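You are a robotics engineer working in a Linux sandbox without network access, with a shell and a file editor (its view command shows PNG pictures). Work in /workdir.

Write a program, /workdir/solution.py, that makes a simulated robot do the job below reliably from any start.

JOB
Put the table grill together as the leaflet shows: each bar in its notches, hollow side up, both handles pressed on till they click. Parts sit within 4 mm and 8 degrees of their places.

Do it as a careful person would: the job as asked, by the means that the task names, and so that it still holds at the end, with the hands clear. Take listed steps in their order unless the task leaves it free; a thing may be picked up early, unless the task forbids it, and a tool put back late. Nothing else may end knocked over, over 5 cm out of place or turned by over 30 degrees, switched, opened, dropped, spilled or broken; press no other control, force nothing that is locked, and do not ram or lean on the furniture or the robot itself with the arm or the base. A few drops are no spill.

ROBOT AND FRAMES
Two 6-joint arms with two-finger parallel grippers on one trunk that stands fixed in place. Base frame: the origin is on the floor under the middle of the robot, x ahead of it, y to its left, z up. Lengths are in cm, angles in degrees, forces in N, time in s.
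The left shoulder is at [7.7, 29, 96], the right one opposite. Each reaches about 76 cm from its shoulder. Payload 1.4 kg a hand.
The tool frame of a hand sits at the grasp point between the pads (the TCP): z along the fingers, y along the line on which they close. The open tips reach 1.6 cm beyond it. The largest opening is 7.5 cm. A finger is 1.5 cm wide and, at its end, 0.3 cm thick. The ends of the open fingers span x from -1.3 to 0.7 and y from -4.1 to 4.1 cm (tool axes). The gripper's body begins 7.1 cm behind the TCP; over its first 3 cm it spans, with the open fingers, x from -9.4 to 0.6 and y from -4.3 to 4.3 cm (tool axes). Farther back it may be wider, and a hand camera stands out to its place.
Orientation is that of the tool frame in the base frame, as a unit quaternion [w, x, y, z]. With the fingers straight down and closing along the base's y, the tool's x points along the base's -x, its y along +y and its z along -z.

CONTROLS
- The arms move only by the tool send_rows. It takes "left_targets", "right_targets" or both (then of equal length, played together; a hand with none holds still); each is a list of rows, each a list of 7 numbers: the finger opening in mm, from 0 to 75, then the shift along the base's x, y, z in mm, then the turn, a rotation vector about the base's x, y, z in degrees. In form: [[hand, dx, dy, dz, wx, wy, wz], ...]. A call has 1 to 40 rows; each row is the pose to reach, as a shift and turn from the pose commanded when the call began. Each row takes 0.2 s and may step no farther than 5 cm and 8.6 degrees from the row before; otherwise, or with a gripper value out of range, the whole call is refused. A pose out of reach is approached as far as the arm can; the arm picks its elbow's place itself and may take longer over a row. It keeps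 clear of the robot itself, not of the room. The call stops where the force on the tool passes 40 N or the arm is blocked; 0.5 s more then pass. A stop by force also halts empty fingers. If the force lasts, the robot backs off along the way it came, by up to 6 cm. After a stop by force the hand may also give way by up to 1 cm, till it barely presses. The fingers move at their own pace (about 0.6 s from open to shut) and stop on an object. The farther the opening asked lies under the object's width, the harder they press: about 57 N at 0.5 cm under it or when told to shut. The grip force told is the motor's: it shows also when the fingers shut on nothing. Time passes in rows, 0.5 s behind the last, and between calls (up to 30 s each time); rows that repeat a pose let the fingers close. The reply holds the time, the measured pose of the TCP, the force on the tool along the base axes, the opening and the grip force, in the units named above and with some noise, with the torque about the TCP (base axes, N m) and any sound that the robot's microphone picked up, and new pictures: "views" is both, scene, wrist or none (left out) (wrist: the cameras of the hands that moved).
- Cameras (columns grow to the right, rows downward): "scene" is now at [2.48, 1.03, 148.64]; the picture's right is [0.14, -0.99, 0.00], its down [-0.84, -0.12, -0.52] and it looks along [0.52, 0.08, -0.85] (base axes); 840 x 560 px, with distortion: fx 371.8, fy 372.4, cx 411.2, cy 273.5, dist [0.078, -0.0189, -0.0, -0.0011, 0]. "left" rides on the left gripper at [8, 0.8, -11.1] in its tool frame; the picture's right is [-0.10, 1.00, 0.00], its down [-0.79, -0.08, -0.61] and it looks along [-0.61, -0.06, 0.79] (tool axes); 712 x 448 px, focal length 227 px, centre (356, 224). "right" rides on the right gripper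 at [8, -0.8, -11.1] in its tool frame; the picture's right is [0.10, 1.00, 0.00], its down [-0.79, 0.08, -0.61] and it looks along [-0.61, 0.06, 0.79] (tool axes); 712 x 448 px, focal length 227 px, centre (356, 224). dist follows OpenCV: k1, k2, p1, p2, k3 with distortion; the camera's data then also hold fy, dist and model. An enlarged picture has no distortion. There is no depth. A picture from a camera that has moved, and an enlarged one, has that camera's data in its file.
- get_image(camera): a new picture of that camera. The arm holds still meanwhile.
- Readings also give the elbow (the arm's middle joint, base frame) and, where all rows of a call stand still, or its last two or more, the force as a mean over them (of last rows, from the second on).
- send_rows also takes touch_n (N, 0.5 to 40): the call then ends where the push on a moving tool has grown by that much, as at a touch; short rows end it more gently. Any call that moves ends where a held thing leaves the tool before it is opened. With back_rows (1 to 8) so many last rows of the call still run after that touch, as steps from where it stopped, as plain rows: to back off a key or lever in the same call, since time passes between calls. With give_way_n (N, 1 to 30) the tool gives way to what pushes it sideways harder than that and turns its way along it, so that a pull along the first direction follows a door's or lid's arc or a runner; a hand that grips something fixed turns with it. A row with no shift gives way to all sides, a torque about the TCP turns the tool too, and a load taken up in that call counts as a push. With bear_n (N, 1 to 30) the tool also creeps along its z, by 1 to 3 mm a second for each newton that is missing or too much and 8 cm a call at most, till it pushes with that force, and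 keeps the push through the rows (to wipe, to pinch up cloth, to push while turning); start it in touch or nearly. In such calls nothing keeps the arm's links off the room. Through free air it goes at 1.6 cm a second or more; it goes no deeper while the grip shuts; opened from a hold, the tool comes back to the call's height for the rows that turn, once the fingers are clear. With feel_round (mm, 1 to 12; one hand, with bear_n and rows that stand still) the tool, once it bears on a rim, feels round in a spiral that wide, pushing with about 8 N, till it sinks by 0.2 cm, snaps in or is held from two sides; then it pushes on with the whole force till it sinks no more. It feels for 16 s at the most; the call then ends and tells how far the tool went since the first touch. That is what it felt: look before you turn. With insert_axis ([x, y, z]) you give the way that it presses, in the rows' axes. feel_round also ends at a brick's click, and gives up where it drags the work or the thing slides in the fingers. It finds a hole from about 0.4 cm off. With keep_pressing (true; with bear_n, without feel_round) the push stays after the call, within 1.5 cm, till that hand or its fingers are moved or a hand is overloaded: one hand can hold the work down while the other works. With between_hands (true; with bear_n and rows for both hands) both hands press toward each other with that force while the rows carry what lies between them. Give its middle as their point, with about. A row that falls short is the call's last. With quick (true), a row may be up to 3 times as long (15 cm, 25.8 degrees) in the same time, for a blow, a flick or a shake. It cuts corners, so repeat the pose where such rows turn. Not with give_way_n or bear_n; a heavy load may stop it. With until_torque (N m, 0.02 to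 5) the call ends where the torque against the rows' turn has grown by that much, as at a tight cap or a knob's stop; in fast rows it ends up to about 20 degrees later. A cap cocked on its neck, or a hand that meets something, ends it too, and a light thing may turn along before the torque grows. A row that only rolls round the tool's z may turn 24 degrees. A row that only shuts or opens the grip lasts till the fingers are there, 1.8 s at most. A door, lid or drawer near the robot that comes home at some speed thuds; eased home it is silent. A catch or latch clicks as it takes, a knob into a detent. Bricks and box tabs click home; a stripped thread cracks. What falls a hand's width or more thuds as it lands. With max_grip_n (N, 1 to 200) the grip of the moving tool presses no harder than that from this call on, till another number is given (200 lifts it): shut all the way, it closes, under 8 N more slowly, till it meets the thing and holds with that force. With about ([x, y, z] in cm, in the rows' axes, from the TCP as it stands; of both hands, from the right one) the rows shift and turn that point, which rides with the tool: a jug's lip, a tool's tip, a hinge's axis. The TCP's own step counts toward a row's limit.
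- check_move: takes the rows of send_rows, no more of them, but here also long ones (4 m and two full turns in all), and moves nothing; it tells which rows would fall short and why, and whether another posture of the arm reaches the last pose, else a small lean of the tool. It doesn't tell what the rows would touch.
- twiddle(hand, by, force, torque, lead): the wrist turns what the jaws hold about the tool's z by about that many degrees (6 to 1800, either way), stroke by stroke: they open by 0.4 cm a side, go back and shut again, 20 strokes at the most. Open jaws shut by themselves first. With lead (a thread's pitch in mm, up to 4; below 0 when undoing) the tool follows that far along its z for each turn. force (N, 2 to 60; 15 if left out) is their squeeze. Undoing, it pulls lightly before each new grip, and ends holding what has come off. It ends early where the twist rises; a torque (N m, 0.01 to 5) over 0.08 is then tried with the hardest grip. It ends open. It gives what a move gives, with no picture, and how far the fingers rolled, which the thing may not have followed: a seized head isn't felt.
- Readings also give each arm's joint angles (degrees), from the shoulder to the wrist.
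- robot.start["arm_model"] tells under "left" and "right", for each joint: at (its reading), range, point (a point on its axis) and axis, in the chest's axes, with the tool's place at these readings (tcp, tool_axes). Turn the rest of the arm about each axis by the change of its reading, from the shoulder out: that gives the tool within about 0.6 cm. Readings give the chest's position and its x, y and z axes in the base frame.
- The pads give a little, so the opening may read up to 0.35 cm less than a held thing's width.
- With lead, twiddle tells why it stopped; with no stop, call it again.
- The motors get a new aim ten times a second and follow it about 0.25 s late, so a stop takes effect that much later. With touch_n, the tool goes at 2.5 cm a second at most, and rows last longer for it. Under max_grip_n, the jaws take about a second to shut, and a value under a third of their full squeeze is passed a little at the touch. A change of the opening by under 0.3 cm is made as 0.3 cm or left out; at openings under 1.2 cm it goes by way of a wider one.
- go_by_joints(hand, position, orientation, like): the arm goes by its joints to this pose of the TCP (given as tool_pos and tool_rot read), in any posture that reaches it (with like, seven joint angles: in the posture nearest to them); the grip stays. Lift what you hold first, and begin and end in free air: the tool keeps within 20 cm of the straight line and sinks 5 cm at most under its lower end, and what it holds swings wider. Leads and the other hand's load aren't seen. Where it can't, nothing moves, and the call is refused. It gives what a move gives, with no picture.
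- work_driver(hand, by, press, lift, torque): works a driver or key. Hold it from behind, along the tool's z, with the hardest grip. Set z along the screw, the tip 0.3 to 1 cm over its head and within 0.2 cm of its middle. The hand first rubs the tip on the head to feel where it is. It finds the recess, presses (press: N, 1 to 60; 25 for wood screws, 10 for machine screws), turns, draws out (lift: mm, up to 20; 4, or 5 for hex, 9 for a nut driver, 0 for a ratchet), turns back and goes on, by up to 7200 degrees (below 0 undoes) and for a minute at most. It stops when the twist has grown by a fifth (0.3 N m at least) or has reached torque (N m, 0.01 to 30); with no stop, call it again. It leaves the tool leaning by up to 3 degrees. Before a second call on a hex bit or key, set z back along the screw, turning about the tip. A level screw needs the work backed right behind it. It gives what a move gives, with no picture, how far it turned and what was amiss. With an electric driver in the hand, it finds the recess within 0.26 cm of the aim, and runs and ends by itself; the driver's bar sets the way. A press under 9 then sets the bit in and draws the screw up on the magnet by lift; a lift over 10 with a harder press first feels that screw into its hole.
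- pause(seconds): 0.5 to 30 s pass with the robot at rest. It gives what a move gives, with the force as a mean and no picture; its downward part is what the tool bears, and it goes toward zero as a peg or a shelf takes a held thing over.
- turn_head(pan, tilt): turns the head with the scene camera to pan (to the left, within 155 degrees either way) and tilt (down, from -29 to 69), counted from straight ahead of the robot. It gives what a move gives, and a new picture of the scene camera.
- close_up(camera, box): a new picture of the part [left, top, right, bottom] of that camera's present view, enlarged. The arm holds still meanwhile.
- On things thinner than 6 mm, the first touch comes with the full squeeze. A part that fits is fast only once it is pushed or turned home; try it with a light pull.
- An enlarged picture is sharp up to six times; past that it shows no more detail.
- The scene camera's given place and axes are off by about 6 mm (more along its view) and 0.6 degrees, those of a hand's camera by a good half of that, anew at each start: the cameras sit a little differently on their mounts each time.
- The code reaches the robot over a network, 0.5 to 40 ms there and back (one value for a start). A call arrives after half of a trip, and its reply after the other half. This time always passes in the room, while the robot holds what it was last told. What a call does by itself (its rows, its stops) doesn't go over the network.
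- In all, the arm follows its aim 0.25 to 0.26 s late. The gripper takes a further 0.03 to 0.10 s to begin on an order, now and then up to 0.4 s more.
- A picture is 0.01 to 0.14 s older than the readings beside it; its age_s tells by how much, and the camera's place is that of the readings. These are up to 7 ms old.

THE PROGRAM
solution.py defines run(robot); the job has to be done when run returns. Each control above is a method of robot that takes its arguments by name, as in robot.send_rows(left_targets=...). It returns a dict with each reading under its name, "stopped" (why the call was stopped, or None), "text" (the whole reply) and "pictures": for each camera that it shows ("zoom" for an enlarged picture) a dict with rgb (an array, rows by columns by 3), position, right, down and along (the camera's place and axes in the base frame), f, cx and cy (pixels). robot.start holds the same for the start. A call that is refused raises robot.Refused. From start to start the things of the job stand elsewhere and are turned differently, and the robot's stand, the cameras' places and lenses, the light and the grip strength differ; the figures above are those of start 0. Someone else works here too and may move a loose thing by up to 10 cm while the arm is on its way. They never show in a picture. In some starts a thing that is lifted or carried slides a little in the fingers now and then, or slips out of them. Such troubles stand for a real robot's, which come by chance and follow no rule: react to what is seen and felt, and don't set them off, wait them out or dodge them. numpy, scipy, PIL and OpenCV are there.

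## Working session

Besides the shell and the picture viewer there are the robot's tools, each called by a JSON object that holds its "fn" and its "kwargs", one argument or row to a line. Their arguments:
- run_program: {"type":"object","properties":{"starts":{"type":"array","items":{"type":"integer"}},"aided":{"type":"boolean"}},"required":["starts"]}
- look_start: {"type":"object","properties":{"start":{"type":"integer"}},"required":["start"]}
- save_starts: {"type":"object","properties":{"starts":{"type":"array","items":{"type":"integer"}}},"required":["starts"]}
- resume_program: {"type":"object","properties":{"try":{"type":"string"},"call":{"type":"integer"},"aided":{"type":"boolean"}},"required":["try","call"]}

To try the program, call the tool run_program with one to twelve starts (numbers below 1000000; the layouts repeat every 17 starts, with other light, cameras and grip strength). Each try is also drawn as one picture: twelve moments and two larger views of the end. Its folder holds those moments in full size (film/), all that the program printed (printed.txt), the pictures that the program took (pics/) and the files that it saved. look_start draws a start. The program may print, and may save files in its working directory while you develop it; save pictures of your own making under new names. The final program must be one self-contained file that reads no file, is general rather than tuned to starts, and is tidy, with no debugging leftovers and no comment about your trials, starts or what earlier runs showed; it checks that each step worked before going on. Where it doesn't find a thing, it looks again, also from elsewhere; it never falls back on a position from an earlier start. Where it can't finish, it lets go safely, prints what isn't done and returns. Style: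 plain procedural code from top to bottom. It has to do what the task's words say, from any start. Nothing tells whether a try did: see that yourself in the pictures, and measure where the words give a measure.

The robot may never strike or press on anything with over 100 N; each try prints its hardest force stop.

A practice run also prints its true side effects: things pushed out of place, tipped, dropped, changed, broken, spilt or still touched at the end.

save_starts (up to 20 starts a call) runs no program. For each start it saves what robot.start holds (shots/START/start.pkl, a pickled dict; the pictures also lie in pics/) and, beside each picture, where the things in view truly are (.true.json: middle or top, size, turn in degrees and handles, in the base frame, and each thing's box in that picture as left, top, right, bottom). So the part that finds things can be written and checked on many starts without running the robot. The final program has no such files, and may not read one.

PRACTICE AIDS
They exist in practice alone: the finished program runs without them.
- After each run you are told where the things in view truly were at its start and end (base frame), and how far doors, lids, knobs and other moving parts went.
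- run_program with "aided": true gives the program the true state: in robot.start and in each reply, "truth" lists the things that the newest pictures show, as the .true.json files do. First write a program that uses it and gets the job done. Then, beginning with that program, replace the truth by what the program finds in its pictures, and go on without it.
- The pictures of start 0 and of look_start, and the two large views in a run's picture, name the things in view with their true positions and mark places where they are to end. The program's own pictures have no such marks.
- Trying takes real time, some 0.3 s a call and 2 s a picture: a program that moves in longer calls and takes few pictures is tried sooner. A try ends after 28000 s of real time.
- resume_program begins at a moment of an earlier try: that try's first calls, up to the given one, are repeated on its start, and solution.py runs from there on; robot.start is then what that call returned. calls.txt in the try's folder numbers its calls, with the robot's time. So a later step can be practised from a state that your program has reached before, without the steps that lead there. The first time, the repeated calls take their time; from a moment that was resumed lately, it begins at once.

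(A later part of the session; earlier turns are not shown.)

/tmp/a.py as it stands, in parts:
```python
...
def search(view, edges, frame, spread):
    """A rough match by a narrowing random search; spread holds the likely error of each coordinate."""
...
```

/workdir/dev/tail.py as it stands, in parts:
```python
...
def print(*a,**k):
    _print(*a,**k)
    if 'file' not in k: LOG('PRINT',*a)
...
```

```bash
cd /workdir; cat src/p1.py | sed -n 1,219p; cat dev/tail.py; cat mk.sh; cat dev/lg.sh
```

```text
"""Assembles the table grill: ash pan, coal grate, grease cup, gutter, six bars, two handles.

The head camera finds the parts. The hand cameras match edge models of them to
guide each grasp and each placing. Lengths are in cm, angles in degrees, and a
pose is a 4 x 4 matrix in the base frame.
"""
import functools
import itertools
import operator

import cv2
import numpy as np
from numpy.linalg import inv, norm
from scipy.spatial import ConvexHull
from scipy.spatial.transform import Rotation

TABLE = 74.0
RANDOM = np.random.default_rng(0)
first, second = operator.itemgetter(0), operator.itemgetter(1)


class Trouble(Exception):
    """A step did not go as planned."""


# ---------------------------------------------------------------- poses

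def pose(place=(0, 0, 0), turn=(0, 0, 0)):
    matrix = np.eye(4)
    matrix[:3, :3] = Rotation.from_rotvec(np.radians(turn)).as_matrix()
    matrix[:3, 3] = place
    return matrix


def flat(x, y, z, yaw=0.0):
    return pose((x, y, z), (0, 0, yaw))


def yaw_of(matrix):
    return np.degrees(np.arctan2(matrix[1, 0], matrix[0, 0]))


def moved(matrix, step):
    """The pose shifted by step[:3] and turned about its own origin by step[3:]."""
    result = pose(turn=step[3:] if len(step) > 3 else (0, 0, 0)) @ matrix
    result[:3, 3] = matrix[:3, 3] + step[:3]
    return result


def step_between(start, end):
    turn = Rotation.from_matrix(end[:3, :3] @ start[:3, :3].T).as_rotvec()
    return np.r_[end[:3, 3] - start[:3, 3], np.degrees(turn)]


def apply(matrix, points):
    return points @ matrix[:3, :3].T + matrix[:3, 3]


# ---------------------------------------------------------------- shapes, as lists of convex solids

def box(xs, ys, zs):
    return np.array(list(itertools.product(xs, ys, zs)), float)


def prism(xs, outline):
    return np.array([(x, y, z) for x in xs for y, z in outline], float)


def rod(x, y, profile, sides=24):
    angles = np.arange(sides) * 2 * np.pi / sides
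    return np.array([(x + r * np.cos(a), y + r * np.sin(a), z) for r, z in profile for a in angles])


def ring(x, y, radii, zs, sides=24, arc=(0, 360)):
    """Pieces of a round wall; each overlaps the next, so that the outside counts as smooth."""
    angles = np.radians(arc[0] + np.arange(sides + 2) * (arc[1] - arc[0]) / sides)
    return [np.array([(x + r * np.cos(a), y + r * np.sin(a), z)
                      for r, count in zip(radii, (2, 3)) for z in zs for a in angles[i:i + count]])
            for i in range(sides)]


def tray(half_x, half_y, height, wall, corner):
    x, y = half_x - corner, half_y - corner
    solids = [box((-x, x), (-half_y, half_y), (0, .2)), box((-half_x, half_x), (-y, y), (0, .2))]
    for k in (1, -1):
        solids += [box((k * (half_x - wall), k * half_x), (-y, y), (0, height)),
                   box((-x, x), (k * (half_y - wall), k * half_y), (0, height))]
    for i, (cx, cy) in enumerate([(x, y), (-x, y), (-x, -y), (x, -y)]):
        solids += ring(cx, cy, (corner - wall, corner), (0, height), 4, (90 * i, 90 * i + 90))
    return solids


NOTCHES = (np.arange(6) - 2.5) * 3.6
RIM = 10.5


def grill_shape():
    """The origin is on the table under the middle of the body; the cup holder points to -x."""
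    solids = [box((-7.9, 7.9), (-11.2, 11.2), (3.5, 3.9)), box((-12.8, -7.9), (-2.6, 2.6), (2.6, 3.0)),
              box((-7.95, -7.8), (3.4, 9.03), (4.5, 5.9))] + ring(-10.3, 0, (2.2, 2.38), (3.0, 3.7))
    for k in (1, -1):
        wall = (k * 7.52, k * 7.9)
        solids += [box((-7.9, 7.9), (k * 10.82, k * 11.2), (3.5, RIM)),
                   box(wall, (-11.2, 11.2), (3.5, 9.42)),
                   box((-7.52, 7.52), (k * 9.0, k * 10.82), (3.9, 6.3)),
                   box((k * 6.05, k * 7.4), (-4.9, 4.9), (3.9, 4.7)),
                   box((-1.7, 1.7), (k * 11.2, k * 16), (7.0, 7.4)),
                   rod(0, k * 14.33, [(.4, 7.4), (.4, 9.2), (.25, 9.4)], 16),
                   box((-11.1, -7.9), (k * 9.02, k * 11.1), (6.8, 7.12)),
                   box((-11.1, -10.83), (k * 9.02, k * 11.1), (6.8, 7.94)),
                   box((-11.1, -7.9), (k * 10.78, k * 11.1), (6.8, 7.94))]
        solids += [prism(wall, [(y, 9.42), (y + 1.08, RIM), (y + 2.52, RIM), (y + 3.6, 9.42)])
                   for y in NOTCHES[:-1]]
        for j in (1, -1):
            solids += [prism(wall, [(j * 9, 9.42), (j * 10.08, RIM), (j * 11.2, RIM), (j * 11.2, 9.42)]),
                       rod(j * 6.2, k * 9.5, [(.8, 0), (.8, .4)], 16),
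                       box((j * 5.6, j * 6.8), (k * 8.9, k * 10.1), (.4, 3.5))]
    return solids


def grate_shape():
    return ([box((k * 6.1, k * 7.1), (-10.4, 10.4), (0, .33)) for k in (1, -1)]
            + [box((-6.1, 6.1), (y - .4, y + .4), (0, .33)) for y in range(-10, 11, 2)]
            + [box((-.41, .41), (-2.38, 2.38), (.33, 2.3))])


def bar_shape():
    solids = []
    for k in (1, -1):
        solids += [prism((-9.5, 9.5), [(k * .82, 2.12), (k * 1.025, 2.12), (k * 1.025, 1.31), (k * .82, 1.45)]),
                   prism((-9.5, 9.5), [(k * 1.025, 1.31), (k * .82, 1.45), (0, .7), (0, .34)])]
        solids += [prism((j * 6.95, j * 7.26), [(0, 0), (k * 1.025, 0), (k * 1.025, 1.31), (0, .34)]) for j in (1, -1)]
    return solids


def finger_shapes(opening):
    """Both fingers in the tool frame."""
    tip = [(x, y, z) for x, z in ((.62, 1.42), (-.67, 1.59), (-1.15, .6)) for y in (0, .2)]
    middle = box((.62, -3.07), (0, .84), (-1.7,))
    root = box((.62, -5.6), (0, 2.48), (-5.4,))
    return [(solid + (0, opening / 2 + .06, 0)) * (1, k, 1)
            for k in (1, -1) for solid in (np.vstack([tip, middle]), np.vstack([middle, root]))]


def depth(shape, points):
    """How far each point lies outside the shape; negative inside."""
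    planes = shape['planes']
    return np.maximum.reduceat(points @ planes[:, :3].T + planes[:, 3], shape['starts'], 1).min(1)


def make_shape(solids, spacing=.5):
    """Bounding planes of the solids, and short pieces of those edges that show from outside."""
    planes, starts, rows = [], [], []
    for corners in solids:
        hull = ConvexHull(corners)
        faces = hull.equations
        starts.append(len(planes))
        planes += list(faces[np.unique(faces.round(4), axis=0, return_index=True)[1]])
        for face, (triangle, neighbours) in enumerate(zip(hull.simplices, hull.neighbors)):
            for k, other in enumerate(neighbours):
                if other > face and faces[face, :3] @ faces[other, :3] < .9999:
                    a, b = corners[np.delete(triangle, k)]
                    count = max(1, round(norm(b - a) / spacing))
                    rows += [np.r_[a + (b - a) * (i + .5) / count, (b - a) / count, faces[face, :3], faces[other, :3]]
                             for i in range(count)]
    rows = np.array(sorted(rows, key=lambda row: -row[6:9] @ row[9:]))
    rows = rows[np.unique(rows[:, :3].round(2), axis=0, return_index=True)[1]]
    shape = {'solids': solids, 'corners': np.vstack(solids), 'planes': np.array(planes), 'starts': np.array(starts)}
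    points, along, normal, normal2 = np.split(rows, 4, axis=1)
    across = np.cross(along, normal) / norm(along, axis=1)[:, None]
    filled = sum(depth(shape, points + .03 * (np.cos(a) * normal + np.sin(a) * across)) < 1e-6
                 for a in (np.arange(24) + .5) * np.pi / 12)
    smooth = (normal * normal2).sum(1) > .9
    keep = np.where(smooth, filled <= 12, (abs(filled - 12) > 1) & (filled < 24))
    shape.update(points=points[keep], along=along[keep], normal=normal[keep], normal2=normal2[keep],
                 smooth=smooth[keep], radius=norm(points, axis=1).max(),
                 middle=np.array([0, 0, points[:, 2].min() + points[:, 2].max()]) / 2)
    return shape


# A handle has its origin at its middle and its bore towards -z; all others at their underside.
SHAPES = {
    'grill': make_shape(grill_shape()),
    'pan': make_shape(tray(5.75, 8.7, 1.8, .14, .65) + [box((-.27, .27), (-2.5, 2.5), (.2, 2.15))]),
    'grate': make_shape(grate_shape()),
    'cup': make_shape(ring(0, 0, (1.8, 1.97), (.5, 3.5)) + [rod(0, 0, [(1.83, 0), (1.97, .5), (1.97, .52)])], .3),
    'gutter': make_shape(tray(10.5, 1.2, 1.6, .11, .3), .4),
    'bar': make_shape(bar_shape(), .4),
    'handle': make_shape([rod(0, 0, [(1.4, -2.3), (1.4, -.2)]), rod(0, 0, [(.5, -2.35), (.5, -2.2)], 12),
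                          rod(0, 0, [(1.4, -.2), (1.49, 1.3), (1.3, 2.02), (.01, 2.3)])], .25),
}
COUNTS = {'grill': 1, 'pan': 1, 'grate': 1, 'cup': 1, 'gutter': 1, 'bar': 6, 'handle': 2}
WEIGHTS = {'pan': 2.1, 'grate': 5.0, 'cup': .4, 'gutter': .5, 'bar': 1.2, 'handle': .2}  # in N
ROUND, LONG, FLAT = ('cup', 'handle'), ('gutter', 'bar'), ('pan', 'grate')

# How a part can lie on the table, as its roll about x; the usual lie comes first.
ROLLS = {'grill': (0,), 'pan': (0,), 'grate': (0,), 'cup': (0, 90, -90, 180), 'gutter': (0, 90, -90, 180),
         'bar': (0, 90, -90, 180), 'handle': (88.5, -88.5, 0)}


def ends_of(kind):
    """The shape of a long part with only the edges at its two ends."""
    shape = SHAPES[kind]
    keep = abs(shape['points']).max(1) > shape['points'].max() - .15
    return {**shape, **{key: shape[key][keep] for key in ('points', 'along', 'normal', 'normal2', 'smooth')}}


@functools.lru_cache
def rolled(kind, roll):
    """The pose of a rolled part with its middle over the origin and its lowest point at that level."""
    turn, shape = pose(turn=(roll, 0, 0)), SHAPES[kind]
    return moved(turn, (0, -apply(turn, shape['middle'])[1], -apply(turn, shape['corners'])[:, 2].min()))


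def resting(kind, x, y, yaw, roll=None):
    """The pose of a part that lies on the table."""
    return flat(x, y, TABLE, yaw) @ rolled(kind, ROLLS[kind][0] if roll is None else roll)


# ---- practice only
import time as _t, pickle as _pk
_L=open('log.txt','w');_S={'n':0,'view':None,'t0':_t.time(),'t':0,'truth':None}
np.set_printoptions(precision=2,suppress=True,linewidth=200)
def LOG(*a): print('%4d %4d'%(_t.time()-_S['t0'],_S['t']),*a,file=_L,flush=True)
def _name(shape): return next((k for k,v in SHAPES.items() if v is shape),'x')
def _flush():
    v=_S['view']
    if v is not None and v.get('_items'):
        sc=2 if v['size'][0]<900 else 1
        im=np.clip(np.exp(v['image'])-20,0,255);im=(255*(im/255)**.65).astype(np.uint8)[:,:,::-1];im=cv2.resize(im,None,fx=sc,fy=sc,interpolation=cv2.INTER_CUBIC)
        for px,col in v['_items']:
            for u,w in px: cv2.circle(im,(int(round(((u+.5)*sc-.5)*8)),int(round(((w+.5)*sc-.5)*8))),7,col,-1,cv2.LINE_AA,3)
        cv2.imwrite('v%03d.jpg'%v['_n'],im,[cv2.IMWRITE_JPEG_QUALITY,88])
_mv=make_view
def make_view(p):
    v=_mv(p);v['_p']=dict(p,rgb=np.uint8(p['rgb']));v['_f']=[];v['_n']=_S['n'];v['_items']=[];_S['view']=v;return v
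_fit=fit
def fit(view,bodies,frame,spread,screens=(),rough=True,outline_only=False):
    f,s=_fit(view,bodies,frame,spread,screens,rough,outline_only)
    if not np.any(spread): pass
    elif not _S.get('quiet'):
        _S['view']=view;view['_f'].append(dict(cam=view['pose'],bodies=[(_name(a),b) for a,b in bodies],frame=frame,spread=spread,screens=[(_name(a),b) for a,b in screens],out=f,score=s,gap=_S.get('gap')));_pk.dump((view['_p'],view['_f'],_S['truth']),open('f%03d.pkl'%view['_n'],'wb'))
        ch=f@inv(frame);e=visible_edges(view,[(a,ch@b) for a,b in bodies],screens,outline_only)
        LOG('  v%03d fit'%view['_n'],_name(bodies[0][0]),len(bodies),'%.2f'%s,len(e),step_between(frame,f))
        if s>.3: view['_items'].append((project(view,e[:,:3]),(0,0,255) if _name(bodies[0][0])=='grill' else (0,255,0)));_S['view']=view;_flush()
    return f,s
_fot=find_on_table
def find_on_table(view,layers,things,fallen):
    _S['quiet']=1;n=len(things);m=missing(things)
    if not fallen and _S.get('keep'): _pk.dump((view['_p'],view['pose'],things,_S['truth']),open('s%03d.pkl'%view['_n'],'wb'))
    _fot(view,layers,things,fallen);_S['quiet']=0
    if not m: return
    view['_items']+=[(project(view,visible_edges(view,bodies_of([t]))[:,:3]),(255,255,0)) for t in things[n:]];_S['view']=view;_flush()
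    LOG('FALLEN' if fallen else 'table',' '.join('%s(%.0f,%.0f,%.0f%s)'%(t['kind'][:3],*t['pose'][:2,3],yaw_of(t['pose']),' r%.0f'%_roll(t['pose']) if abs(_roll(t['pose']))>5 else '') for t in things[:1]+things[n:]),'MISSING' if missing(things) else '',*missing(things))
def _desc(T):
    y,l,p=Rotation.from_matrix(T[:3,:3]).as_euler('ZXY',degrees=True);return '(%.1f %.1f %.1f y%d t%d l%d)'%(*T[:3,3],round(y),round(180-p%360),round(l))
_pm=plan_move
def plan_move(world,thing,goal,*a):
    L=_pm(world,thing,goal,*a)
    LOG('PLAN',thing['kind'],'%.1f'%L['cost'],*((L['arm']['name'],_desc(L['take']),_desc(L['leave']),'stopover'*int(L['stopover'])) if np.isfinite(L['cost']) else ()));return L
_gl=glide
def glide(robot,arm,joints,*a,**k):
    goal=carried(arm,joints);b=step_between(carried(arm),goal);q=arm['joints'];_gl(robot,arm,joints,*a,**k);LOG('    glide',b[:3],'left',step_between(carried(arm),goal)[:3],'want',joints-q,'short',joints-arm['joints'])
_tr=approach
def approach(robot,world,arm,goal):
    _S['rt']=[];_tr(robot,world,arm,goal);LOG('   travel',_desc(goal),step_between(true_pose(arm),goal),'q',arm['joints'].round(),*_S['rt'][-2:])
_rt=route
def route(arm,goal,level,points):
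    r=_rt(arm,goal,level,points);_S['rt'].append('L%.1f:%.1f'%(level-TABLE,r[0]));return r
_sf=set_fingers
def set_fingers(robot,arm,o):
    _sf(robot,arm,o);LOG('  fingers',o,arm['gap'],_S['last'][arm['name']+'_grasp_force'])
_lo=locate
def locate(arm,*a):
    p=true_pose(arm);_S['gap']=arm['gap'];r=_lo(arm,*a);_D.append(dict(t='loc',arm=arm['name'],q=arm['joints'],pose=true_pose(arm),n=_S['n'],k=len(a[2])));LOG('   locate',step_between(p,true_pose(arm)),'err',arm['error']);return r
_D=[]
_dr=drive
def drive(robot,arm,path,free=True):
    q,c,x=arm['joints'],arm['command'],arm['extra'].copy();_dr(robot,arm,path,free)
    _D.append(dict(t='drv',arm=arm['name'],q0=q,c0=c,path=np.array(path),x=x,hold=arm['hold'],m=arm['motors'],q=arm['joints'],free=free,load=arm['load'] and arm['load']['kind'],n=_S['n'],F=_S['last'][arm['name']+'_ft_force']))
def _cmp(k,P,grill):
    T=_S['truth']
    if T and any(t['name']=='table grill' for t in T):
        g=[t for t in T if t['name']=='table grill'][0];G=flat(*g['centre'][:2],TABLE,g['yaw']+90)@flat(2.45,0,0)
        c=apply(inv(grill)@P,np.array([0,0,{'pan':1.075,'grate':1.15,'cup':1.75,'gutter':.8,'bar':1.06,'handle':0}[k]]))
        u=min([(norm(apply(inv(G),np.array(t['centre']))-c),i) for i,t in enumerate(T) if t['name'].split()[-1]==k],default=None)
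        if u: t=T[u[1]];return 'est %s est-true %s yaw %.0f/%.0f tilt %.0f/%.0f'%(c,c-apply(inv(G),np.array(t['centre'])),(yaw_of(inv(grill)@P)+45)%90-45,(t['yaw']-g['yaw']+45)%90-45,np.degrees(np.arccos(min(1,P[2,2]))),t['tilt'])
    return 'est %s tilt %.0f'%((inv(grill)@P)[:3,3],np.degrees(np.arccos(min(1,P[2,2]))))
_ll=look_at_load
def look_at_load(robot,arm,lm,*a):
    h=arm['hold'];_ll(robot,arm,lm,*a);LOG('  LOAD',_S['n'],_cmp(arm['load']['kind'],carried(arm),lm[0]['pose']),'slid %.1f %.0f'%(norm(step_between(h,arm['hold'])[:3]),norm(step_between(h,arm['hold'])[3:])))
_sw=sits_well
def sits_well(robot,world,arm,thing,goal):
    lm=assembly(world);r=_sw(robot,world,arm,thing,goal);LOG('  SITS',r,_S['n'],thing['kind'],_cmp(thing['kind'],thing['pose'],lm[0]['pose']),'%.2f %.2f %.2f'%tuple(f['score'] for f in _S['view']['_f'][-3:]));return r
_pd=push_down
def push_down(robot,arm,f):
    a=carried(arm)[:3,3];_pd(robot,arm,f);LOG('  PUSH',f,a,carried(arm)[:3,3]-a,'clicked'*arm['clicked'])
_pa=plan_access
def plan_access(w,t):
    y=_pa(w,t);LOG('ACCESS',*(('%.1f'%y['cost'],[_desc(x) for x in y['path'][::max(1,len(y['path'])-1)]],[(b['kind'],b['pose'][:2,3]) for b in y['blockers']]) if y else ()));return y
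def _roll(P): return np.degrees(np.arctan2(P[2,1],P[2,2]))
def _true(t):
    T=[u for u in _S['truth'] or [] if u['name'].split()[-1]==t['kind']];u=min(T,key=lambda u:norm(u['centre']-t['pose'][:3,3]),default=None)
    return u and (u['centre'],u['tilt'])
_fh=inspect
def inspect(robot,w,t):
    a=t['pose'];_S['quiet']=1;_S['lk']=[];r=_fh(robot,w,t);_S['quiet']=0;v=_S['view']
    _pk.dump((v['_p'],w['head']['pose'],dict(t,pose=a),all_but(w['things'],t),_S['truth']),open('z%03d.pkl'%v['_n'],'wb'))
    v['_items'].append((project(v,visible_edges(v,bodies_of([t]))[:,:3]),(255,255,0)));_flush()
    LOG('  INSPECT',v['_n'],t['kind'],t['pose'][:3,3],'roll %.0f -> %.0f'%(_roll(a),_roll(t['pose'])),_true(t),*['%.0f:%.0f'%x for x in sorted(_S['lk'],key=lambda x:-x[1])[:6]]);return r
_lk=evidence
def evidence(view,kind,place,screens):
    r=_lk(view,kind,place,screens);_S.setdefault('lk',[]).append((_roll(place),r));return r
_lg=let_go
def let_go(arm):
    c=carried(arm);t=_lg(arm);LOG('  LETGO',t['kind'],c[:3,3]);return t
_wo=way_out
def way_out(w,a):
    r=_wo(w,a)
    if r: LOG('  WAYOUT',step_between(true_pose(a),r[-1])[:3])
    return r
_lw=lower
def lower(robot,arm,goal,nudge,lm):
    r=_lw(robot,arm,goal,nudge,lm);LOG('  LOWER',r,arm['load']['kind'],nudge[:2],step_between(goal,carried(arm)));return r
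_print=print
def print(*a,**k):
    _print(*a,**k)
    if 'file' not in k: LOG('PRINT',*a)
class _R:
    def __init__(s,r): s.r=r;s.start=r.start;s.Refused=r.Refused
    def __getattr__(s,n):
        f=getattr(s.r,n)
        def g(*a,**k):
            r=f(*a,**k);_S['n']+=1;_S['t']=r.get('t',_S['t']);_S['last']=r
            if 'truth' in r and n in('get_image','turn_head'): _S['truth']=r['truth']
            x=[l for l in r['text'].split('\n') if any(w in l for w in('sound','click','thud','heard','out of reach'))]
            if x or r.get('stopped'): LOG('  ##',_S['n'],r.get('stopped'),*x)
            if _S.get('verbose') and n=='send_rows':
                h='left' if 'left_targets' in k else 'right';LOG('    ',_S['n'],r[h+'_tool_pos'],r[h+'_ft_force'],r[h+'_joint angles'],r[h+'_opening'])
            return r
        return g
_adv=advance
def advance(robot,world,slot):
    LOG('=== slot',slot,SLOTS[slot][0],'call',_S['n']);_pk.dump(world|{'head':{k:v for k,v in world['head'].items() if k in('pose','f','centre','size')}},open('w%03d.pkl'%_S['n'],'wb'));return _adv(robot,world,slot)
_run=run
def run(robot):
    try: _run(_R(robot))
    finally: _pk.dump(_D,open('D.pkl','wb'))
    LOG('END')
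#!/bin/bash
# usage: mk.sh [extra python lines]
cd /workdir; for f in src/p?.py; do cat $f; echo; echo; done | cat -s > /tmp/a.py; python - <<'P'
import glob
open('/workdir/solution.py','w').write('\n\n\n'.join(open(f).read().strip('\n') for f in sorted(glob.glob('/workdir/src/p?.py')))+'\n')
P
if [ "$1" != final ]; then cat dev/tail.py >> solution.py; echo -e "$1" >> solution.py; fi
python -m py_compile solution.py && wc -l solution.py
#!/bin/bash
# lg.sh run_start slotregex [pattern]
d=$(ls -d /workdir/runs/*${1%_*}_start${1#*_}); awk -v s="=== slot ($2) " '/=== slot/{on=($0~s)} on' $d/log.txt | cut -c11- | grep -E "${3:-===|PLAN|LOAD|PRINT|##|fingers|SITS|PUSH|ACCESS|FACE|LETGO}" | sed -E 's/ +/ /g; s/\[ /[/g' | cut -c1-150
```

```bash
cd /workdir; cat src/p2.py src/p3.py
```

```text
# ---------------------------------------------------------------- matching edge models to pictures

def make_view(picture):
    """The camera's data, the log picture and maps of edge strength for eight directions."""
    camera = pose(picture['position'])
    axes = np.column_stack([picture['right'], picture['down'], picture['along']])
    camera[:3, :3] = Rotation.from_matrix(axes).as_matrix()
    image = cv2.GaussianBlur(np.log(np.float32(picture['rgb']) + 20), (0, 0), .8)
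    noise = 3 * np.median(norm(image[::3, 1:] - image[::3, :-1], axis=2))
    return {'pose': camera, 'image': image, 'noise': noise, 'f': picture['f'],
            'centre': np.array([picture['cx'], picture['cy']]) - .5,
            'size': np.array(image.shape[1::-1]), 'edges': {}}


def edge_maps(view, blur):
    if not view['edges']:
        dx, dy = (cv2.Sobel(view['image'], -1, k, 1 - k) / 8 for k in (1, 0))
        xx, yy, xy = (dx * dx).sum(2), (dy * dy).sum(2), (dx * dy).sum(2)
        angle = np.arctan2(2 * xy, xx - yy)
        strength = (xx + yy) / (xx + yy + view['noise'] ** 2 + .03 ** 2)
        view['edges'][0] = [strength * np.exp(4 * np.cos(angle - np.float32(k * np.pi / 4)) - 4)
                            for k in range(8)]
    if blur not in view['edges']:
        view['edges'][blur] = np.sqrt([cv2.GaussianBlur(m, (0, 0), blur) for m in view['edges'][0]])
    return view['edges'][blur]


def project(view, points):
    local = apply(inv(view['pose']), points)
    return view['centre'] + view['f'] * local[..., :2] / np.maximum(local[..., 2:], .5)


def hidden(shape, place, eye, points):
    """Which points the shape at this place hides from the eye."""
    eye, points = apply(inv(place), eye), apply(inv(place), points)
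    rays = points - eye
    nearest = np.clip(-(rays @ eye) / (rays * rays).sum(1), 0, 1)
    near = norm(eye + nearest[:, None] * rays, axis=1) < shape['radius']
    planes = shape['planes']
    slope = rays[near] @ planes[:, :3].T
    with np.errstate(all='ignore'):
        crossing = -(planes[:, :3] @ eye + planes[:, 3] + .03) / slope
    enter = np.maximum.reduceat(np.where(slope < 0, crossing, -np.inf), shape['starts'], 1)
    leave = np.minimum.reduceat(np.where(slope > 0, crossing, np.inf), shape['starts'], 1)
    near[near] = (np.maximum(enter, 0) < np.minimum(leave, 1)).any(1)
    return near


def visible_edges(view, bodies, screens=(), outline_only=False):
    """Points, three pixels apart, and directions of the edges seen on bodies, given as (shape, pose)."""
    eye, found = view['pose'][:3, 3], []
    for shape, place in bodies:
        sight = apply(inv(place), eye) - shape['points']
        outline = ((sight * shape['normal']).sum(1) > 0) != ((sight * shape['normal2']).sum(1) > 0)
        keep = outline if outline_only else outline | ~shape['smooth']
        found.append(np.hstack([apply(place, shape['points'][keep]), shape['along'][keep] @ place[:3, :3].T]))
    edges = np.vstack(found)
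    edges = edges[(edges[:, :3] - eye) @ view['pose'][:3, 2] > 2]
    ends = np.r_[0, np.cumsum(norm(project(view, edges[:, :3] + edges[:, 3:] / 2)
                                   - project(view, edges[:, :3] - edges[:, 3:] / 2), axis=1))]
    piece, part = np.divmod(np.interp(np.arange(0, ends[-1], 3), ends, np.arange(len(ends))), 1)
    edges = edges[piece.astype(int)]
    edges[:, :3] += (part[:, None] - .5) * edges[:, 3:]
    pixels = project(view, edges[:, :3])
    edges = edges[((pixels > 3) & (pixels < view['size'] - 4)).all(1)]
    for shape, place in [*screens, *bodies]:
        edges = edges[~hidden(shape, place, eye, edges[:, :3])]
    return edges


def linearise(view, edges, frame):
    """Pixels and normals of edges given in a frame, and how the pixels follow a step of that frame."""
    points = apply(frame, edges[:, :3])
    pixels = project(view, points)
    tangent = project(view, points + .01 * edges[:, 3:] @ frame[:3, :3].T) - pixels
    normal = tangent[:, ::-1] * (1, -1) / (norm(tangent, axis=1)[:, None] + 1e-9)
    shift = np.stack([project(view, points + .01 * axis) - pixels for axis in np.eye(3)], 2) / .01
    spin = np.radians(np.cross((points - frame[:3, 3])[:, None], shift))
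    return pixels, normal, np.concatenate([shift, spin], 2)


def edge_peaks(view, pixels, normal, reach):
    """Offsets and weights of the picture's edges along each normal."""
    offsets = np.arange(-reach - 1, reach + 1.01, .5)
    line = pixels[:, None] + offsets[:, None] * normal[:, None]
    profile = 0
    for side in (-1.5, 0, 1.5):
        at = np.float32(line + side * normal[:, None, ::-1] * (1, -1))
        profile += cv2.remap(view['image'], at, None, cv2.INTER_CUBIC, borderMode=cv2.BORDER_REPLICATE) / 3
    slope = norm(profile[:, 2:] - profile[:, :-2], axis=2)
    before, middle, after = slope[:, :-2], slope[:, 1:-1], slope[:, 2:]
    peak = (middle > before) & (middle >= after) & (middle > view['noise'])
    offsets = offsets[2:-2] + .25 * (before - after) / np.minimum(before - 2 * middle + after, -1e-9)
    return np.where(peak, offsets, 0), np.where(peak, middle ** 2 / (middle ** 2 + .01), 0)


def search(view, edges, frame, spread):
    """A rough match by a narrowing random search; spread holds the likely error of each coordinate."""
    edges = edges[RANDOM.permutation(len(edges))[:250]]
    pixels, normal, slopes = linearise(view, edges, frame)
    direction = np.round(np.arctan2(normal[:, 1], normal[:, 0]) * 8 / np.pi).astype(int) % 8
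    slopes = np.float32(slopes * spread).transpose(1, 2, 0)
    scale = np.sqrt((slopes ** 2).mean((0, 2)))
    tries = RANDOM.normal(size=(2500, 6)).astype(np.float32)
    for blur in (6, 6, 3, 3, 1.5, 1.5):
        u, v = (np.clip(pixels[:, k] + tries @ slopes[k] + .5, 0, view['size'][k] - 1).astype(int) for k in (0, 1))
        score = edge_maps(view, blur)[direction, v, u].mean(1) - .002 * (tries ** 2).sum(1)
        best = tries[np.argsort(-score)[:60]]
        jitter = RANDOM.normal(size=(900, 6)) * np.minimum(.7 * blur / (scale + 1e-9), .5)
        tries = np.float32(np.vstack([best, np.repeat(best, 15, 0) + jitter]))
    return moved(frame, best[0] * spread)


def refine(view, edges, frame, prior, spread, widths):
    """Gauss-Newton match with soft choice among edges; gives the frame and the share that matched."""
    for width in widths:
        pixels, normal, slopes = linearise(view, edges, frame)
        slopes = (slopes * normal[:, :, None]).sum(1) * spread
        offsets, strengths = edge_peaks(view, pixels, normal, int(3 * width + 1))
        start, step = step_between(prior, frame) / spread, np.zeros(6)
        for _ in range(4):
            weights = strengths * np.exp(-.5 * ((offsets - (slopes @ step)[:, None]) / width) ** 2)
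            total = weights.sum(1)
            wanted = (weights * offsets).sum(1) / (total + 1e-9)
            weighted = slopes.T * total / (total + .15)
            step = np.linalg.solve(weighted @ slopes + 2 * np.eye(6), weighted @ wanted - 2 * start)
        frame = moved(frame, step * spread)
    return frame, np.mean(total / (total + .15))


def fit(view, bodies, frame, spread, screens=(), rough=True, outline_only=False):
    """Moves the bodies as one, with the frame, to where the picture shows them.

    Gives the frame's new pose and the share of the edges that matched."""
    spread, prior, score = np.array(spread, float) + 1e-4, frame, 0.0
    for stage in range(0 if rough else 1, 3):
        change = frame @ inv(prior)
        edges = visible_edges(view, [(shape, change @ place) for shape, place in bodies], screens, outline_only)
        if len(edges) < 20:
            return prior, 0.0
        edges = np.hstack([apply(inv(frame), edges[:, :3]), edges[:, 3:] @ frame[:3, :3]])
        if stage == 0:
            frame = search(view, edges, frame, spread)
        else:
            frame, score = refine(view, edges, frame, prior, spread, (2.5, 1.8) if stage == 1 else (1.2, .9, .8))
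    return frame, score


def fit_part(view, kind, place, spread, screens=()):
    return fit(view, [(SHAPES[kind], place)], place, spread, screens)


def match(view, shape, place, screens):
    """The share of a shape's edges that the picture shows right at this place."""
    return fit(view, [(shape, place)], place, np.zeros(6), screens, rough=False)[1]


def drain_hole(view, place, screens):
    """1 if the gutter's drain hole shows where it should, -1 if it doesn't, and 0 if it would be hidden."""
    eye, mouths = view['pose'][:3, 3], apply(place, box((0,), (0,), (-.05, .25)))
    if any(hidden(shape, other, eye, mouths).all() for shape, other in [(SHAPES['gutter'], place), *screens]):
        return 0
    spots = box(np.linspace(-.2, .2, 9), (0,), (.1,))[:, None] + box((0, .55, -.55), (0,), (0,))
    colours = cv2.remap(view['image'], np.float32(project(view, apply(place, spots))), None, cv2.INTER_LINEAR)
    return np.sign(norm(colours[:, 1:] - colours[:, :1], axis=2).min(1).max() - .2)


def likeness(view, kind, place, screens):
    """How well the picture shows the part at this place; a long one's ends count for half."""
    shapes = [SHAPES[kind]]
    if kind in LONG and len(visible_edges(view, [(ends_of(kind), place)], screens)) >= 20:
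        shapes.append(ends_of(kind))
    return np.mean([match(view, shape, place, screens) for shape in shapes])


def evidence(view, kind, place, screens):
    """How much of the picture's detail speaks for the part at this place."""
    share = likeness(view, kind, place, screens) + (.12 * drain_hole(view, place, screens) if kind == 'gutter' else 0)
    return (share - .5) * len(visible_edges(view, [(SHAPES[kind], place)], screens))


# ---------------------------------------------------------------- the survey by the head camera

CELL = .25
GRID = np.stack(np.meshgrid(np.arange(22, 94, CELL), np.arange(-60, 66, CELL), indexing='ij'), 2)
ON_TABLE = (.6, .6, .06, .3, .3, 5)  # likely errors of a part that lies flat
ASKEW = (.7, .7, .7, 7, 7, 5)  # and of one that lies on something


def grid_at(height):
    return np.dstack([GRID, np.full(GRID.shape[:2], TABLE + height)])


def top_view(view, layer, height):
    """A layer of the picture as seen from above, true for things at this height over the table."""
    pixels = np.float32(project(view, grid_at(height)))
    return cv2.remap(layer, pixels, None, cv2.INTER_LINEAR, borderMode=cv2.BORDER_REPLICATE)


def enlarged(robot, whole, corners):
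    """An enlarged picture of the head camera that covers these points."""
    pixels = project(whole, corners)
    low, high = np.maximum(pixels.min(0), 0), np.minimum(pixels.max(0), whole['size'])
    return robot.close_up(camera='scene', box=[int(v) for v in (*low, *high)])['pictures']['zoom']


def stitched(tiles):
    """Joins enlarged pictures that were taken from one place."""
    f = max(tile['f'] for tile in tiles)
    corners = np.array([(np.array([u, v]) - (tile['cx'], tile['cy'])) * f / tile['f']
                        for tile in tiles for u, v in ((0, 0), tile['rgb'].shape[1::-1])])
    centre, size = -corners.min(0), np.ptp(corners, axis=0).astype(int)
    total, weights = 0, 1e-6
    for tile in tiles:
        scale = f / tile['f']
        shift = centre - .5 - scale * (np.array([tile['cx'], tile['cy']]) - .5)
        ramp = np.minimum(np.arange(tile['rgb'].shape[1]), np.arange(tile['rgb'].shape[1])[::-1]) + 1.
        layers = np.float32(np.dstack([tile['rgb'], np.ones(tile['rgb'].shape[:2])]) * ramp[:, None])
        layers = cv2.warpAffine(layers, np.column_stack([scale * np.eye(2), shift]), tuple(size), flags=cv2.INTER_CUBIC)
        total, weights = total + layers[..., :3], weights + np.maximum(layers[..., 3:], 0)
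    return dict(tiles[0], rgb=np.clip(total / weights, 0, 255), f=f, cx=centre[0], cy=centre[1])


def colour_layers(view):
    """How much each pixel looks like steel, copper or black paint, judged against the table's wood."""
    image = view['image']
    warmth, light = image[..., 0] - image[..., 2], image[..., 1]
    warmth, light = (layer - np.median(top_view(view, layer, 0)[40:170, 110:390]) for layer in (warmth, light))
    steel, copper = np.clip(-warmth / .15 - .3, 0, 1), np.clip(warmth / .15 - .6, 0, 1)
    black = steel * np.clip(-light / .3 - .7, 0, 1)
    odd = np.maximum(steel, copper) > .8
    wood = cv2.erode(np.uint8(top_view(view, np.float32(~odd & (light > -.3)), 0) > .5), np.ones((5, 5), np.uint8))
    labels, stats = cv2.connectedComponentsWithStats(wood)[1:3]
    large = (wood > 0) & (stats[labels, cv2.CC_STAT_AREA] > stats[1:, cv2.CC_STAT_AREA].max() / 10)
    return {'grill': black, 'pan': steel, 'grate': steel, 'gutter': steel, 'bar': steel,
            'cup': copper, 'handle': copper, 'odd': odd, 'dim': light < -.12,
            'table': silhouette(wood.shape[::-1], [np.argwhere(large)[:, ::-1]])}


def silhouette(size, outlines):
    mask = np.zeros(size[::-1], np.uint8)
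    for pixels in outlines:
        cv2.fillConvexPoly(mask, cv2.convexHull(np.int32(pixels * 8)), 1, shift=3)
    return mask


def covered(view, kind, place):
    return silhouette(view['size'], [project(view, apply(place, solid)) for solid in SHAPES[kind]['solids']])


def unexplained(view, things):
    """The pixels that belong to none of these things."""
    known = sum(covered(view, thing['kind'], thing['pose']) for thing in things)
    return cv2.dilate(known, np.ones((7, 7), np.uint8)) == 0


def contrast_mask(mask, width):
    """Weights that take the mean inside the mask less the mean of a band around it."""
    band = cv2.dilate(mask, np.ones((2 * width + 1,) * 2, np.uint8)) - mask
    return np.float32(mask / max(mask.sum(), 1) - band / max(band.sum(), 1))


def guesses(view, kind, colours, table):
    """Poses on the table where the colours suit this kind of part, best first."""
    height, eye = (6 if kind == 'grill' else 1.3), view['pose'][:3, 3]
    top = top_view(view, colours, height)
    half = int((SHAPES[kind]['radius'] + 3) / CELL)
    yaws = {'grill': range(-40, 41, 5), 'cup': [0], 'handle': range(0, 180, 20)}.get(kind, range(0, 180, 4))
    scores = []
    for yaw in yaws:
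        rays = [apply(resting(kind, 55, 0, yaw), solid) - eye for solid in SHAPES[kind]['solids']]
        shadows = [eye + ray * (TABLE + height - eye[2]) / ray[:, 2:] - (55, 0, 0) for ray in rays]
        mask = silhouette((2 * half + 1,) * 2, [shadow[:, 1::-1] / CELL + half for shadow in shadows])
        scores.append(cv2.filter2D(top, -1, contrast_mask(mask, 4)))
    best, which = np.max(scores, 0) * table * (GRID[..., 0] < 88), np.argmax(scores, 0)
    found = []
    while best.max() > .25 and len(found) < COUNTS[kind] + (4 if kind in LONG else 2):
        cell = np.unravel_index(best.argmax(), best.shape)
        found.append(resting(kind, *GRID[cell], yaws[which[cell]]))
        outline = (apply(found[-1], SHAPES[kind]['corners'])[:, :2] - GRID[0, 0]) / CELL
        best[cv2.dilate(silhouette(best.shape[::-1], [outline[:, ::-1]]), np.ones((7, 7), np.uint8)) > 0] = 0
    return found


def obstacle_points(view, layers, things):
    """Points on whatever else stands on the table: columns that are unlike bare wood from foot to top."""
    unknown = unexplained(view, things)
    tops = cv2.morphologyEx(np.float32(layers['odd'] & unknown), cv2.MORPH_OPEN, np.ones((7, 7), np.uint8))
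    sides = np.float32((layers['odd'] | layers['dim']) & unknown)
    standing, heights = layers['table'] > 0, np.zeros(GRID.shape[:2])
    for height in np.arange(0, 8.1, .5):
        standing &= top_view(view, sides, height) > .5
        heights[standing & (top_view(view, tops, height) > .5)] = height
    heights, cells = cv2.dilate(heights, np.ones((3, 3), np.uint8))[::3, ::3], GRID[::3, ::3]
    return np.vstack([np.column_stack([cells[heights > drop], TABLE + heights[heights > drop] - drop])
                      for drop in np.arange(0, 8, 1.5)])


def new_thing(kind, place):
    return {'kind': kind, 'pose': place, 'slot': None}


def bodies_of(things):
    return [(SHAPES[thing['kind']], thing['pose']) for thing in things]


def assembly(world):
    """The grill and the parts that sit in it."""
    return [thing for thing in world['things'] if thing['kind'] == 'grill' or thing['slot'] is not None]


def head_view(robot, world, pan):
    """One large picture of the table, with the camera's pose trued up on the grill, and the grill's pose."""
    world['head'] = make_view(robot.turn_head(pan=pan, tilt=55)['pictures']['scene'])
    view = make_view(stitched([enlarged(robot, world['head'], box((24, 95), ys, (TABLE,)))
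                               for ys in ((0, 66), (-60, 8))]))
    known, bodies, layers = world['things'][0]['pose'], bodies_of(assembly(world)), colour_layers(view)
    fits = [fit(view, [(shape, guess @ inv(known) @ place) for shape, place in bodies], guess, (1, 1, 1.2, .8, .8, 3))
            for guess in [known, *guesses(view, 'grill', layers['grill'], layers['table'])]]
    seen, score = max(fits, key=second)
    if score < .5:
        raise Trouble('the grill is not to be seen')
    grill = resting('grill', *seen[:2, 3], yaw_of(seen))
    view['pose'] = world['head']['pose'] = grill @ inv(seen) @ view['pose']
    return view, grill


def overlap(kind, place, other):
    """Whether a part at this place would share its room with another thing."""
    points = apply(inv(other['pose']) @ place, SHAPES[kind]['points'])
    corners = SHAPES[other['kind']]['corners']
    return ((points > corners.min(0) - .2) & (points < corners.max(0) + .2)).all(1).mean() > .3


def best_lie(view, kind, place, screens):
    """The most likely pose for a part about here, which may lie any way up, flat or askew."""
    x, y, _ = apply(place, SHAPES[kind]['middle'])
    starts = [resting(kind, x, y, yaw_of(place) + turn, roll) for roll in ROLLS[kind]
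              for turn in (range(0, 180, 30) if kind in ROUND and roll % 180 else [0])]
    tries = [(start, ON_TABLE, 1) for start in starts]
    tries += [(moved(start, (0, 0, 1)), ASKEW, .7) for start in starts if kind not in ROUND]
    fits = [(fit_part(view, kind, start, spread, screens)[0], trust) for start, spread, trust in tries]
    return max(fits, key=lambda item: item[1] * evidence(view, kind, item[0], screens))[0]


def find_on_table(view, layers, things, fallen):
    """Adds the parts that are still missing from things: those that lie as usual, or else those that fell."""
    screens, unknown, candidates = bodies_of(things), unexplained(view, things), []
    for kind in missing(things):
        colours = layers[kind] * unknown if fallen else layers[kind]
        for guess in guesses(view, kind, colours, layers['table']):
            if fallen:
                place = best_lie(view, kind, guess, screens)
                score = match(view, SHAPES[kind], place, screens)
            else:
                place, score = max((fit_part(view, kind, moved(guess, (0, 0, 0, 0, 0, turn)), ON_TABLE, screens)
                                    for turn in ((0, 180) if kind == 'handle' else (0,))), key=second)
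            colour = (contrast_mask(covered(view, kind, place), 6) * colours).sum()
            if score > .52 and score + colour > 1.13 or fallen and score > .65 and colour > .15:
                candidates.append((score + colour, kind, place))
    for _, kind, place in sorted(candidates, key=first, reverse=True):
        if kind in missing(things) and not any(overlap(kind, place, other) for other in things[1:]):
            things.append(new_thing(kind, place))


def missing(things):
    return [kind for kind, count in COUNTS.items() if sum(thing['kind'] == kind for thing in things) < count]
```

```bash
cd /workdir; dev/lg.sh 030_35 '5' '===|PLAN|LOAD|PRINT|##|fingers|SITS|PUSH|ACCESS|LETGO|travel|fit bar|LOWER|INSPECT' | head -70
```

```text
=== slot 5 bar call 212
 INSPECT 213 bar [40.66 -17.93 73.89] roll 0 -> -0 None -1:237 -0:231 97:9 -78:2 94:-19 -89:-52
PLAN bar 1.2 left (38.7 -17.5 76.3 y-12 t38 l0) (57.9 5.0 85.5 y2 t38 l0) 
 travel (36.7 -17.1 81.3 y-12 t38 l0) [0.02 -0.06 0.07 -0.13 0.04 -0.17] q [63. 56. 63. 35. 120. 45.] L14.5:2.0
 v217 fit bar 1 0.16 422 [0.04 -0.3 -0.01 -0.04 0.02 -6. ]
 v217 fit bar 1 0.53 322 [1.24 -3.61 -0.02 -0.01 0.01 -6.24]
 v217 fit bar 1 0.61 269 [1.56 -3.76 -0.44 2.85 5.2 -7.64]
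 v220 fit bar 1 0.54 389 [-0.01 -0.06 -0.05 -0.29 -0.3 -0. ]
 v220 fit bar 1 0.71 341 [1.15 -0.44 -0.12 -0.34 -0.52 0.15]
 v220 fit bar 1 0.73 338 [1.38 -0.56 -0.15 -1.66 -1.33 0.54]
 fingers 0 1.73 57.1
 v234 fit bar 1 0.46 270 [-0.16 0.07 -0.31 0.4 -1.34 0.7 ]
 v234 fit bar 1 0.40 282 [-0.27 0.06 -0.58 0.9 -4.24 0.62]
 LOAD 234 est [-18.35 -30.26 -0.08] tilt 7 slid 0.0 0
 travel (56.1 4.9 88.5 y2 t37 l0) [-0.02 -0.84 1.24 -0.91 -1.54 -0.73] q [30. 48. 65. 37. 110. 27.] L13.5:0.6 L15.0:2.0
 v237 fit bar 1 0.48 278 [0.02 0.06 -0.28 0.53 -2.19 0.9 ]
 v237 fit bar 1 0.53 333 [-0.13 0.08 -1.01 4.81 -5.58 -2.13]
 LOAD 237 est [0.29 -3.99 12.46] tilt 6 slid 1.3 8
 v242 fit bar 1 0.55 347 [0.12 0.02 -0.31 -0.13 0.29 -0.51]
 v242 fit bar 1 0.56 339 [0.25 0.01 -0.44 0.6 1.28 -0.31]
 LOAD 242 est [-0.24 -5.86 11.46] tilt 2 slid 0.3 1
 PUSH 1.5 [59.96 5.21 84.74] [0.01 0.04 0.01] 
 LOWER False bar [0. 0.] [0.08 0.22 1.66 1.18 -2.18 -0.27]
 v254 fit bar 1 0.56 344 [0.03 0. -0.12 0.25 0.18 0.1 ]
 v254 fit bar 1 0.55 337 [0.1 0.01 -0.18 0.37 0.56 0.03]
 LOAD 254 est [-0.16 -5.28 10.96] tilt 2 slid 0.1 0
 PUSH 1.5 [59.74 5.28 84.68] [-0.02 0.01 0.01] 
 LOWER False bar [-0.22 0. ] [-0.16 0.27 1.61 0.78 -1.28 -0.31]
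 v271 fit bar 1 0.56 338 [0.07 0. -0.08 0.17 0.49 -0. ]
 v271 fit bar 1 0.51 338 [-0.04 -0.01 0.15 1.65 -0.57 -0.99]
 LOAD 271 est [0.04 -5.06 10.82] tilt 1 slid 0.1 1
 PUSH 1.5 [59.99 5.36 84.69] [0. 0.01 0. ] 
 LOWER False bar [0.22 0. ] [0.11 0.35 1.61 -0.61 -0.84 -0.24]
 v283 fit bar 1 0.56 348 [0.04 0.01 -0.05 0.04 -1.51 -0.2 ]
 v283 fit bar 1 0.54 356 [-0.14 0.02 0.07 0.74 -3.84 -0.96]
 LOAD 283 est [0.07 -5.29 11.24] tilt 3 slid 0.1 2
 PUSH 1.5 [59.95 5.33 84.75] [-0. 0.04 0.01] 
 LOWER False bar [0. 0.22] [0.07 0.34 1.68 -0.5 -2.22 -0.36]
 v293 fit bar 1 0.55 357 [0.06 -0. -0.06 -0.04 -0.56 -0.02]
 v293 fit bar 1 0.57 359 [0.12 0.01 -0.09 -0.08 -0.03 0.06]
 LOAD 293 est [0.24 -5.31 11.07] tilt 2 slid 0.1 1
 PUSH 1.5 [60.19 5.3 84.78] [0.04 0.01 0.06] 
 LOWER False bar [0. -0.22] [0.35 0.28 1.77 -0.19 -1.87 0.33]
PRINT the bar does not go down into its place
 travel (40.8 -21.2 76.8 y-19 t25 l7) [2.65 -3.75 -0.1 2.21 2.04 -0.5 ] q [61. 78. 27. 57. 113. 37.] L13.5:0.9 L15.0:2.0
 ## 305 stopped in row 9 (left hand): the arm was blocked (hand on something outside); the commanded pose is now the measured one
PRINT the left arm stopped in row 9 (left hand): the arm was blocked (hand on something outside); the commanded pose is now the measured one
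 travel (40.8 -21.2 76.8 y-19 t25 l7) [2.84 -4.21 0.91 1.39 0.28 -0.86] q [61. 80. 25. 59. 112. 38.] L4.5:1.2 L6.0:2.0
 ## 307 stopped in row 8 (left hand): the arm was blocked (hand on something outside); the commanded pose is now the measured one
PRINT the left arm stopped in row 8 (left hand): the arm was blocked (hand on something outside); the commanded pose is now the measured one
 travel (40.8 -21.2 76.8 y-19 t25 l7) [2.58 -5.88 0.88 -1.95 -0.35 -0.58] q [60. 79. 26. 61. 113. 36.] L4.5:1.2 L6.0:2.0
 ## 309 stopped in row 9 (left hand): the arm was blocked (hand on something outside); the commanded pose is now the measured one
PRINT the left arm stopped in row 9 (left hand): the arm was blocked (hand on something outside); the commanded pose is now the measured one
 travel (40.8 -21.2 76.8 y-19 t25 l7) [3.35 -4.66 0.69 0.66 -1.79 0.06] q [60. 79. 25. 60. 111. 37.] L4.5:1.2 L6.0:2.0
 ## 311 stopped in row 8 (left hand): the arm was blocked (hand on something outside); the commanded pose is now the measured one left hand out of rea
PRINT the left arm stopped in row 8 (left hand): the arm was blocked (hand on something outside); the commanded pose is now the measured one
 travel (40.8 -21.2 76.8 y-19 t25 l7) [2.68 -5.38 0.9 -0.69 -0.66 -0.41] q [60. 79. 26. 60. 112. 36.] L4.5:1.2 L6.0:2.0
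 ## 313 stopped in row 9 (left hand): the arm was blocked (hand on something outside); the commanded pose is now the measured one left hand out of rea
PRINT the left arm stopped in row 9 (left hand): the arm was blocked (hand on something outside); the commanded pose is now the measured one
 travel (40.8 -21.2 76.8 y-19 t25 l7) [3.07 -4.87 0.91 0.79 -1.99 -0.11] q [60. 79. 26. 59. 110. 37.] L4.5:1.2 L6.0:2.0
 ## 315 stopped in row 8 (left hand): the arm was blocked (hand on something outside); the commanded pose is now the measured one left hand out of rea
PRINT the left arm stopped in row 8 (left hand): the arm was blocked (hand on something outside); the commanded pose is now the measured one
 travel (40.8 -21.2 76.8 y-19 t25 l7) [3.14 -4.91 0.91 0.4 -1.66 -0.05] q [60. 79. 26. 59. 111. 37.] L4.5:1.2 L6.0:2.0
 ## 317 stopped in row 8 (left hand): the arm was blocked (hand on something outside); the commanded pose is now the measured one left hand out of rea
PRINT the left arm stopped in row 8 (left hand): the arm was blocked (hand on something outside); the commanded pose is now the measured one
 travel (40.8 -21.2 76.8 y-19 t25 l7) [3.11 -4.77 0.83 0.26 -1. 0.3 ] q [60. 79. 26. 59. 111. 36.] L4.5:1.2 L6.0:2.0
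 ## 319 stopped in row 9 (left hand): the arm was blocked (hand on something outside); the commanded pose is now the measured one left hand out of rea
PRINT the left arm stopped in row 9 (left hand): the arm was blocked (hand on something outside); the commanded pose is now the measured one
PRINT not done: the bar of step 6 is not in its place
PRINT not done: the bar of step 7 is not in its place
```

```bash
cd /workdir; cat > dev/shift_stats.py <<'E'
import glob,re,numpy as np
out=[]
for d in sorted(glob.glob('/workdir/runs/02[89]_*')+glob.glob('/workdir/runs/030_*')):
    L=open(d+'/log.txt').read().split('\n'); on=False; cur={}
    for l in L:
        if 'PLAN' in l or 'ACCESS' in l: on=True; cur={}
        if on and ' fit ' in l and 'grill' not in l and ' x ' not in l:
            m=re.search(r'v(\d+) fit (\w+) 1 ([\d.]+) \d+ \[(.*)\]',l)
            if m: cur.setdefault(m[1],[]).append((m[2],float(m[3]),np.array(m[4].split(),float)))
        if on and ('fingers' in l or 'PRINT' in l or '===' in l):
            for v,f in cur.items():
                if len(f)==3:
                    b=max(zip(f,(0,.01,.09)),key=lambda x:x[0][1]-x[1])[0]
                    out.append((np.linalg.norm(b[2][:2]),abs(b[2][5]),b[0],b[1],d[-11:],v,'PRINT' in l))
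            on=False
out.sort(key=lambda x:-x[0]);print(len(out))
for o in out[:28]: print('%.2f %.1f'%o[:2],*o[2:])
print(np.percentile([o[0] for o in out],[50,90,95]))
E
python dev/shift_stats.py
```

```text
418
3.82 6.2 bar 0.53 030_start35 217 False
2.93 0.2 bar 0.44 030_start38 278 True
2.54 0.2 gutter 0.57 030_start41 183 True
1.98 1.0 grate 0.71 028_start27 155 False
1.95 21.5 bar 0.24 028_start27 087 True
1.25 6.6 handle 0.2 028_start30 442 True
1.23 0.1 bar 0.71 030_start35 220 False
0.58 0.4 handle 0.69 028_start23 491 False
0.37 0.4 handle 0.66 028_start23 431 False
0.37 0.7 handle 0.74 030_start40 453 False
0.34 0.1 bar 0.65 028_start27 427 False
0.31 1.0 handle 0.64 028_start23 429 False
0.29 1.2 handle 0.71 030_start39 501 False
0.26 0.5 pan 0.74 029_start21 023 False
0.25 0.8 pan 0.74 028_start21 023 False
0.18 0.1 bar 0.66 028_start27 425 False
0.17 0.2 pan 0.6 030_start38 025 False
0.16 0.6 cup 0.78 028_start30 158 False
0.16 3.0 cup 0.72 030_start38 118 False
0.14 0.1 bar 0.8 030_start39 347 False
0.14 2.8 cup 0.8 028_start30 160 False
0.14 0.3 cup 0.71 028_start23 057 False
0.14 0.1 handle 0.77 028_start23 493 False
0.14 0.2 cup 0.81 030_start42 115 False
0.13 0.2 pan 0.65 028_start27 021 False
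0.13 1.1 cup 0.76 030_start39 139 False
0.13 0.3 pan 0.74 030_start42 023 False
0.13 2.2 cup 0.77 028_start27 232 False
[0.03081139 0.10440307 0.1402132 ]
```

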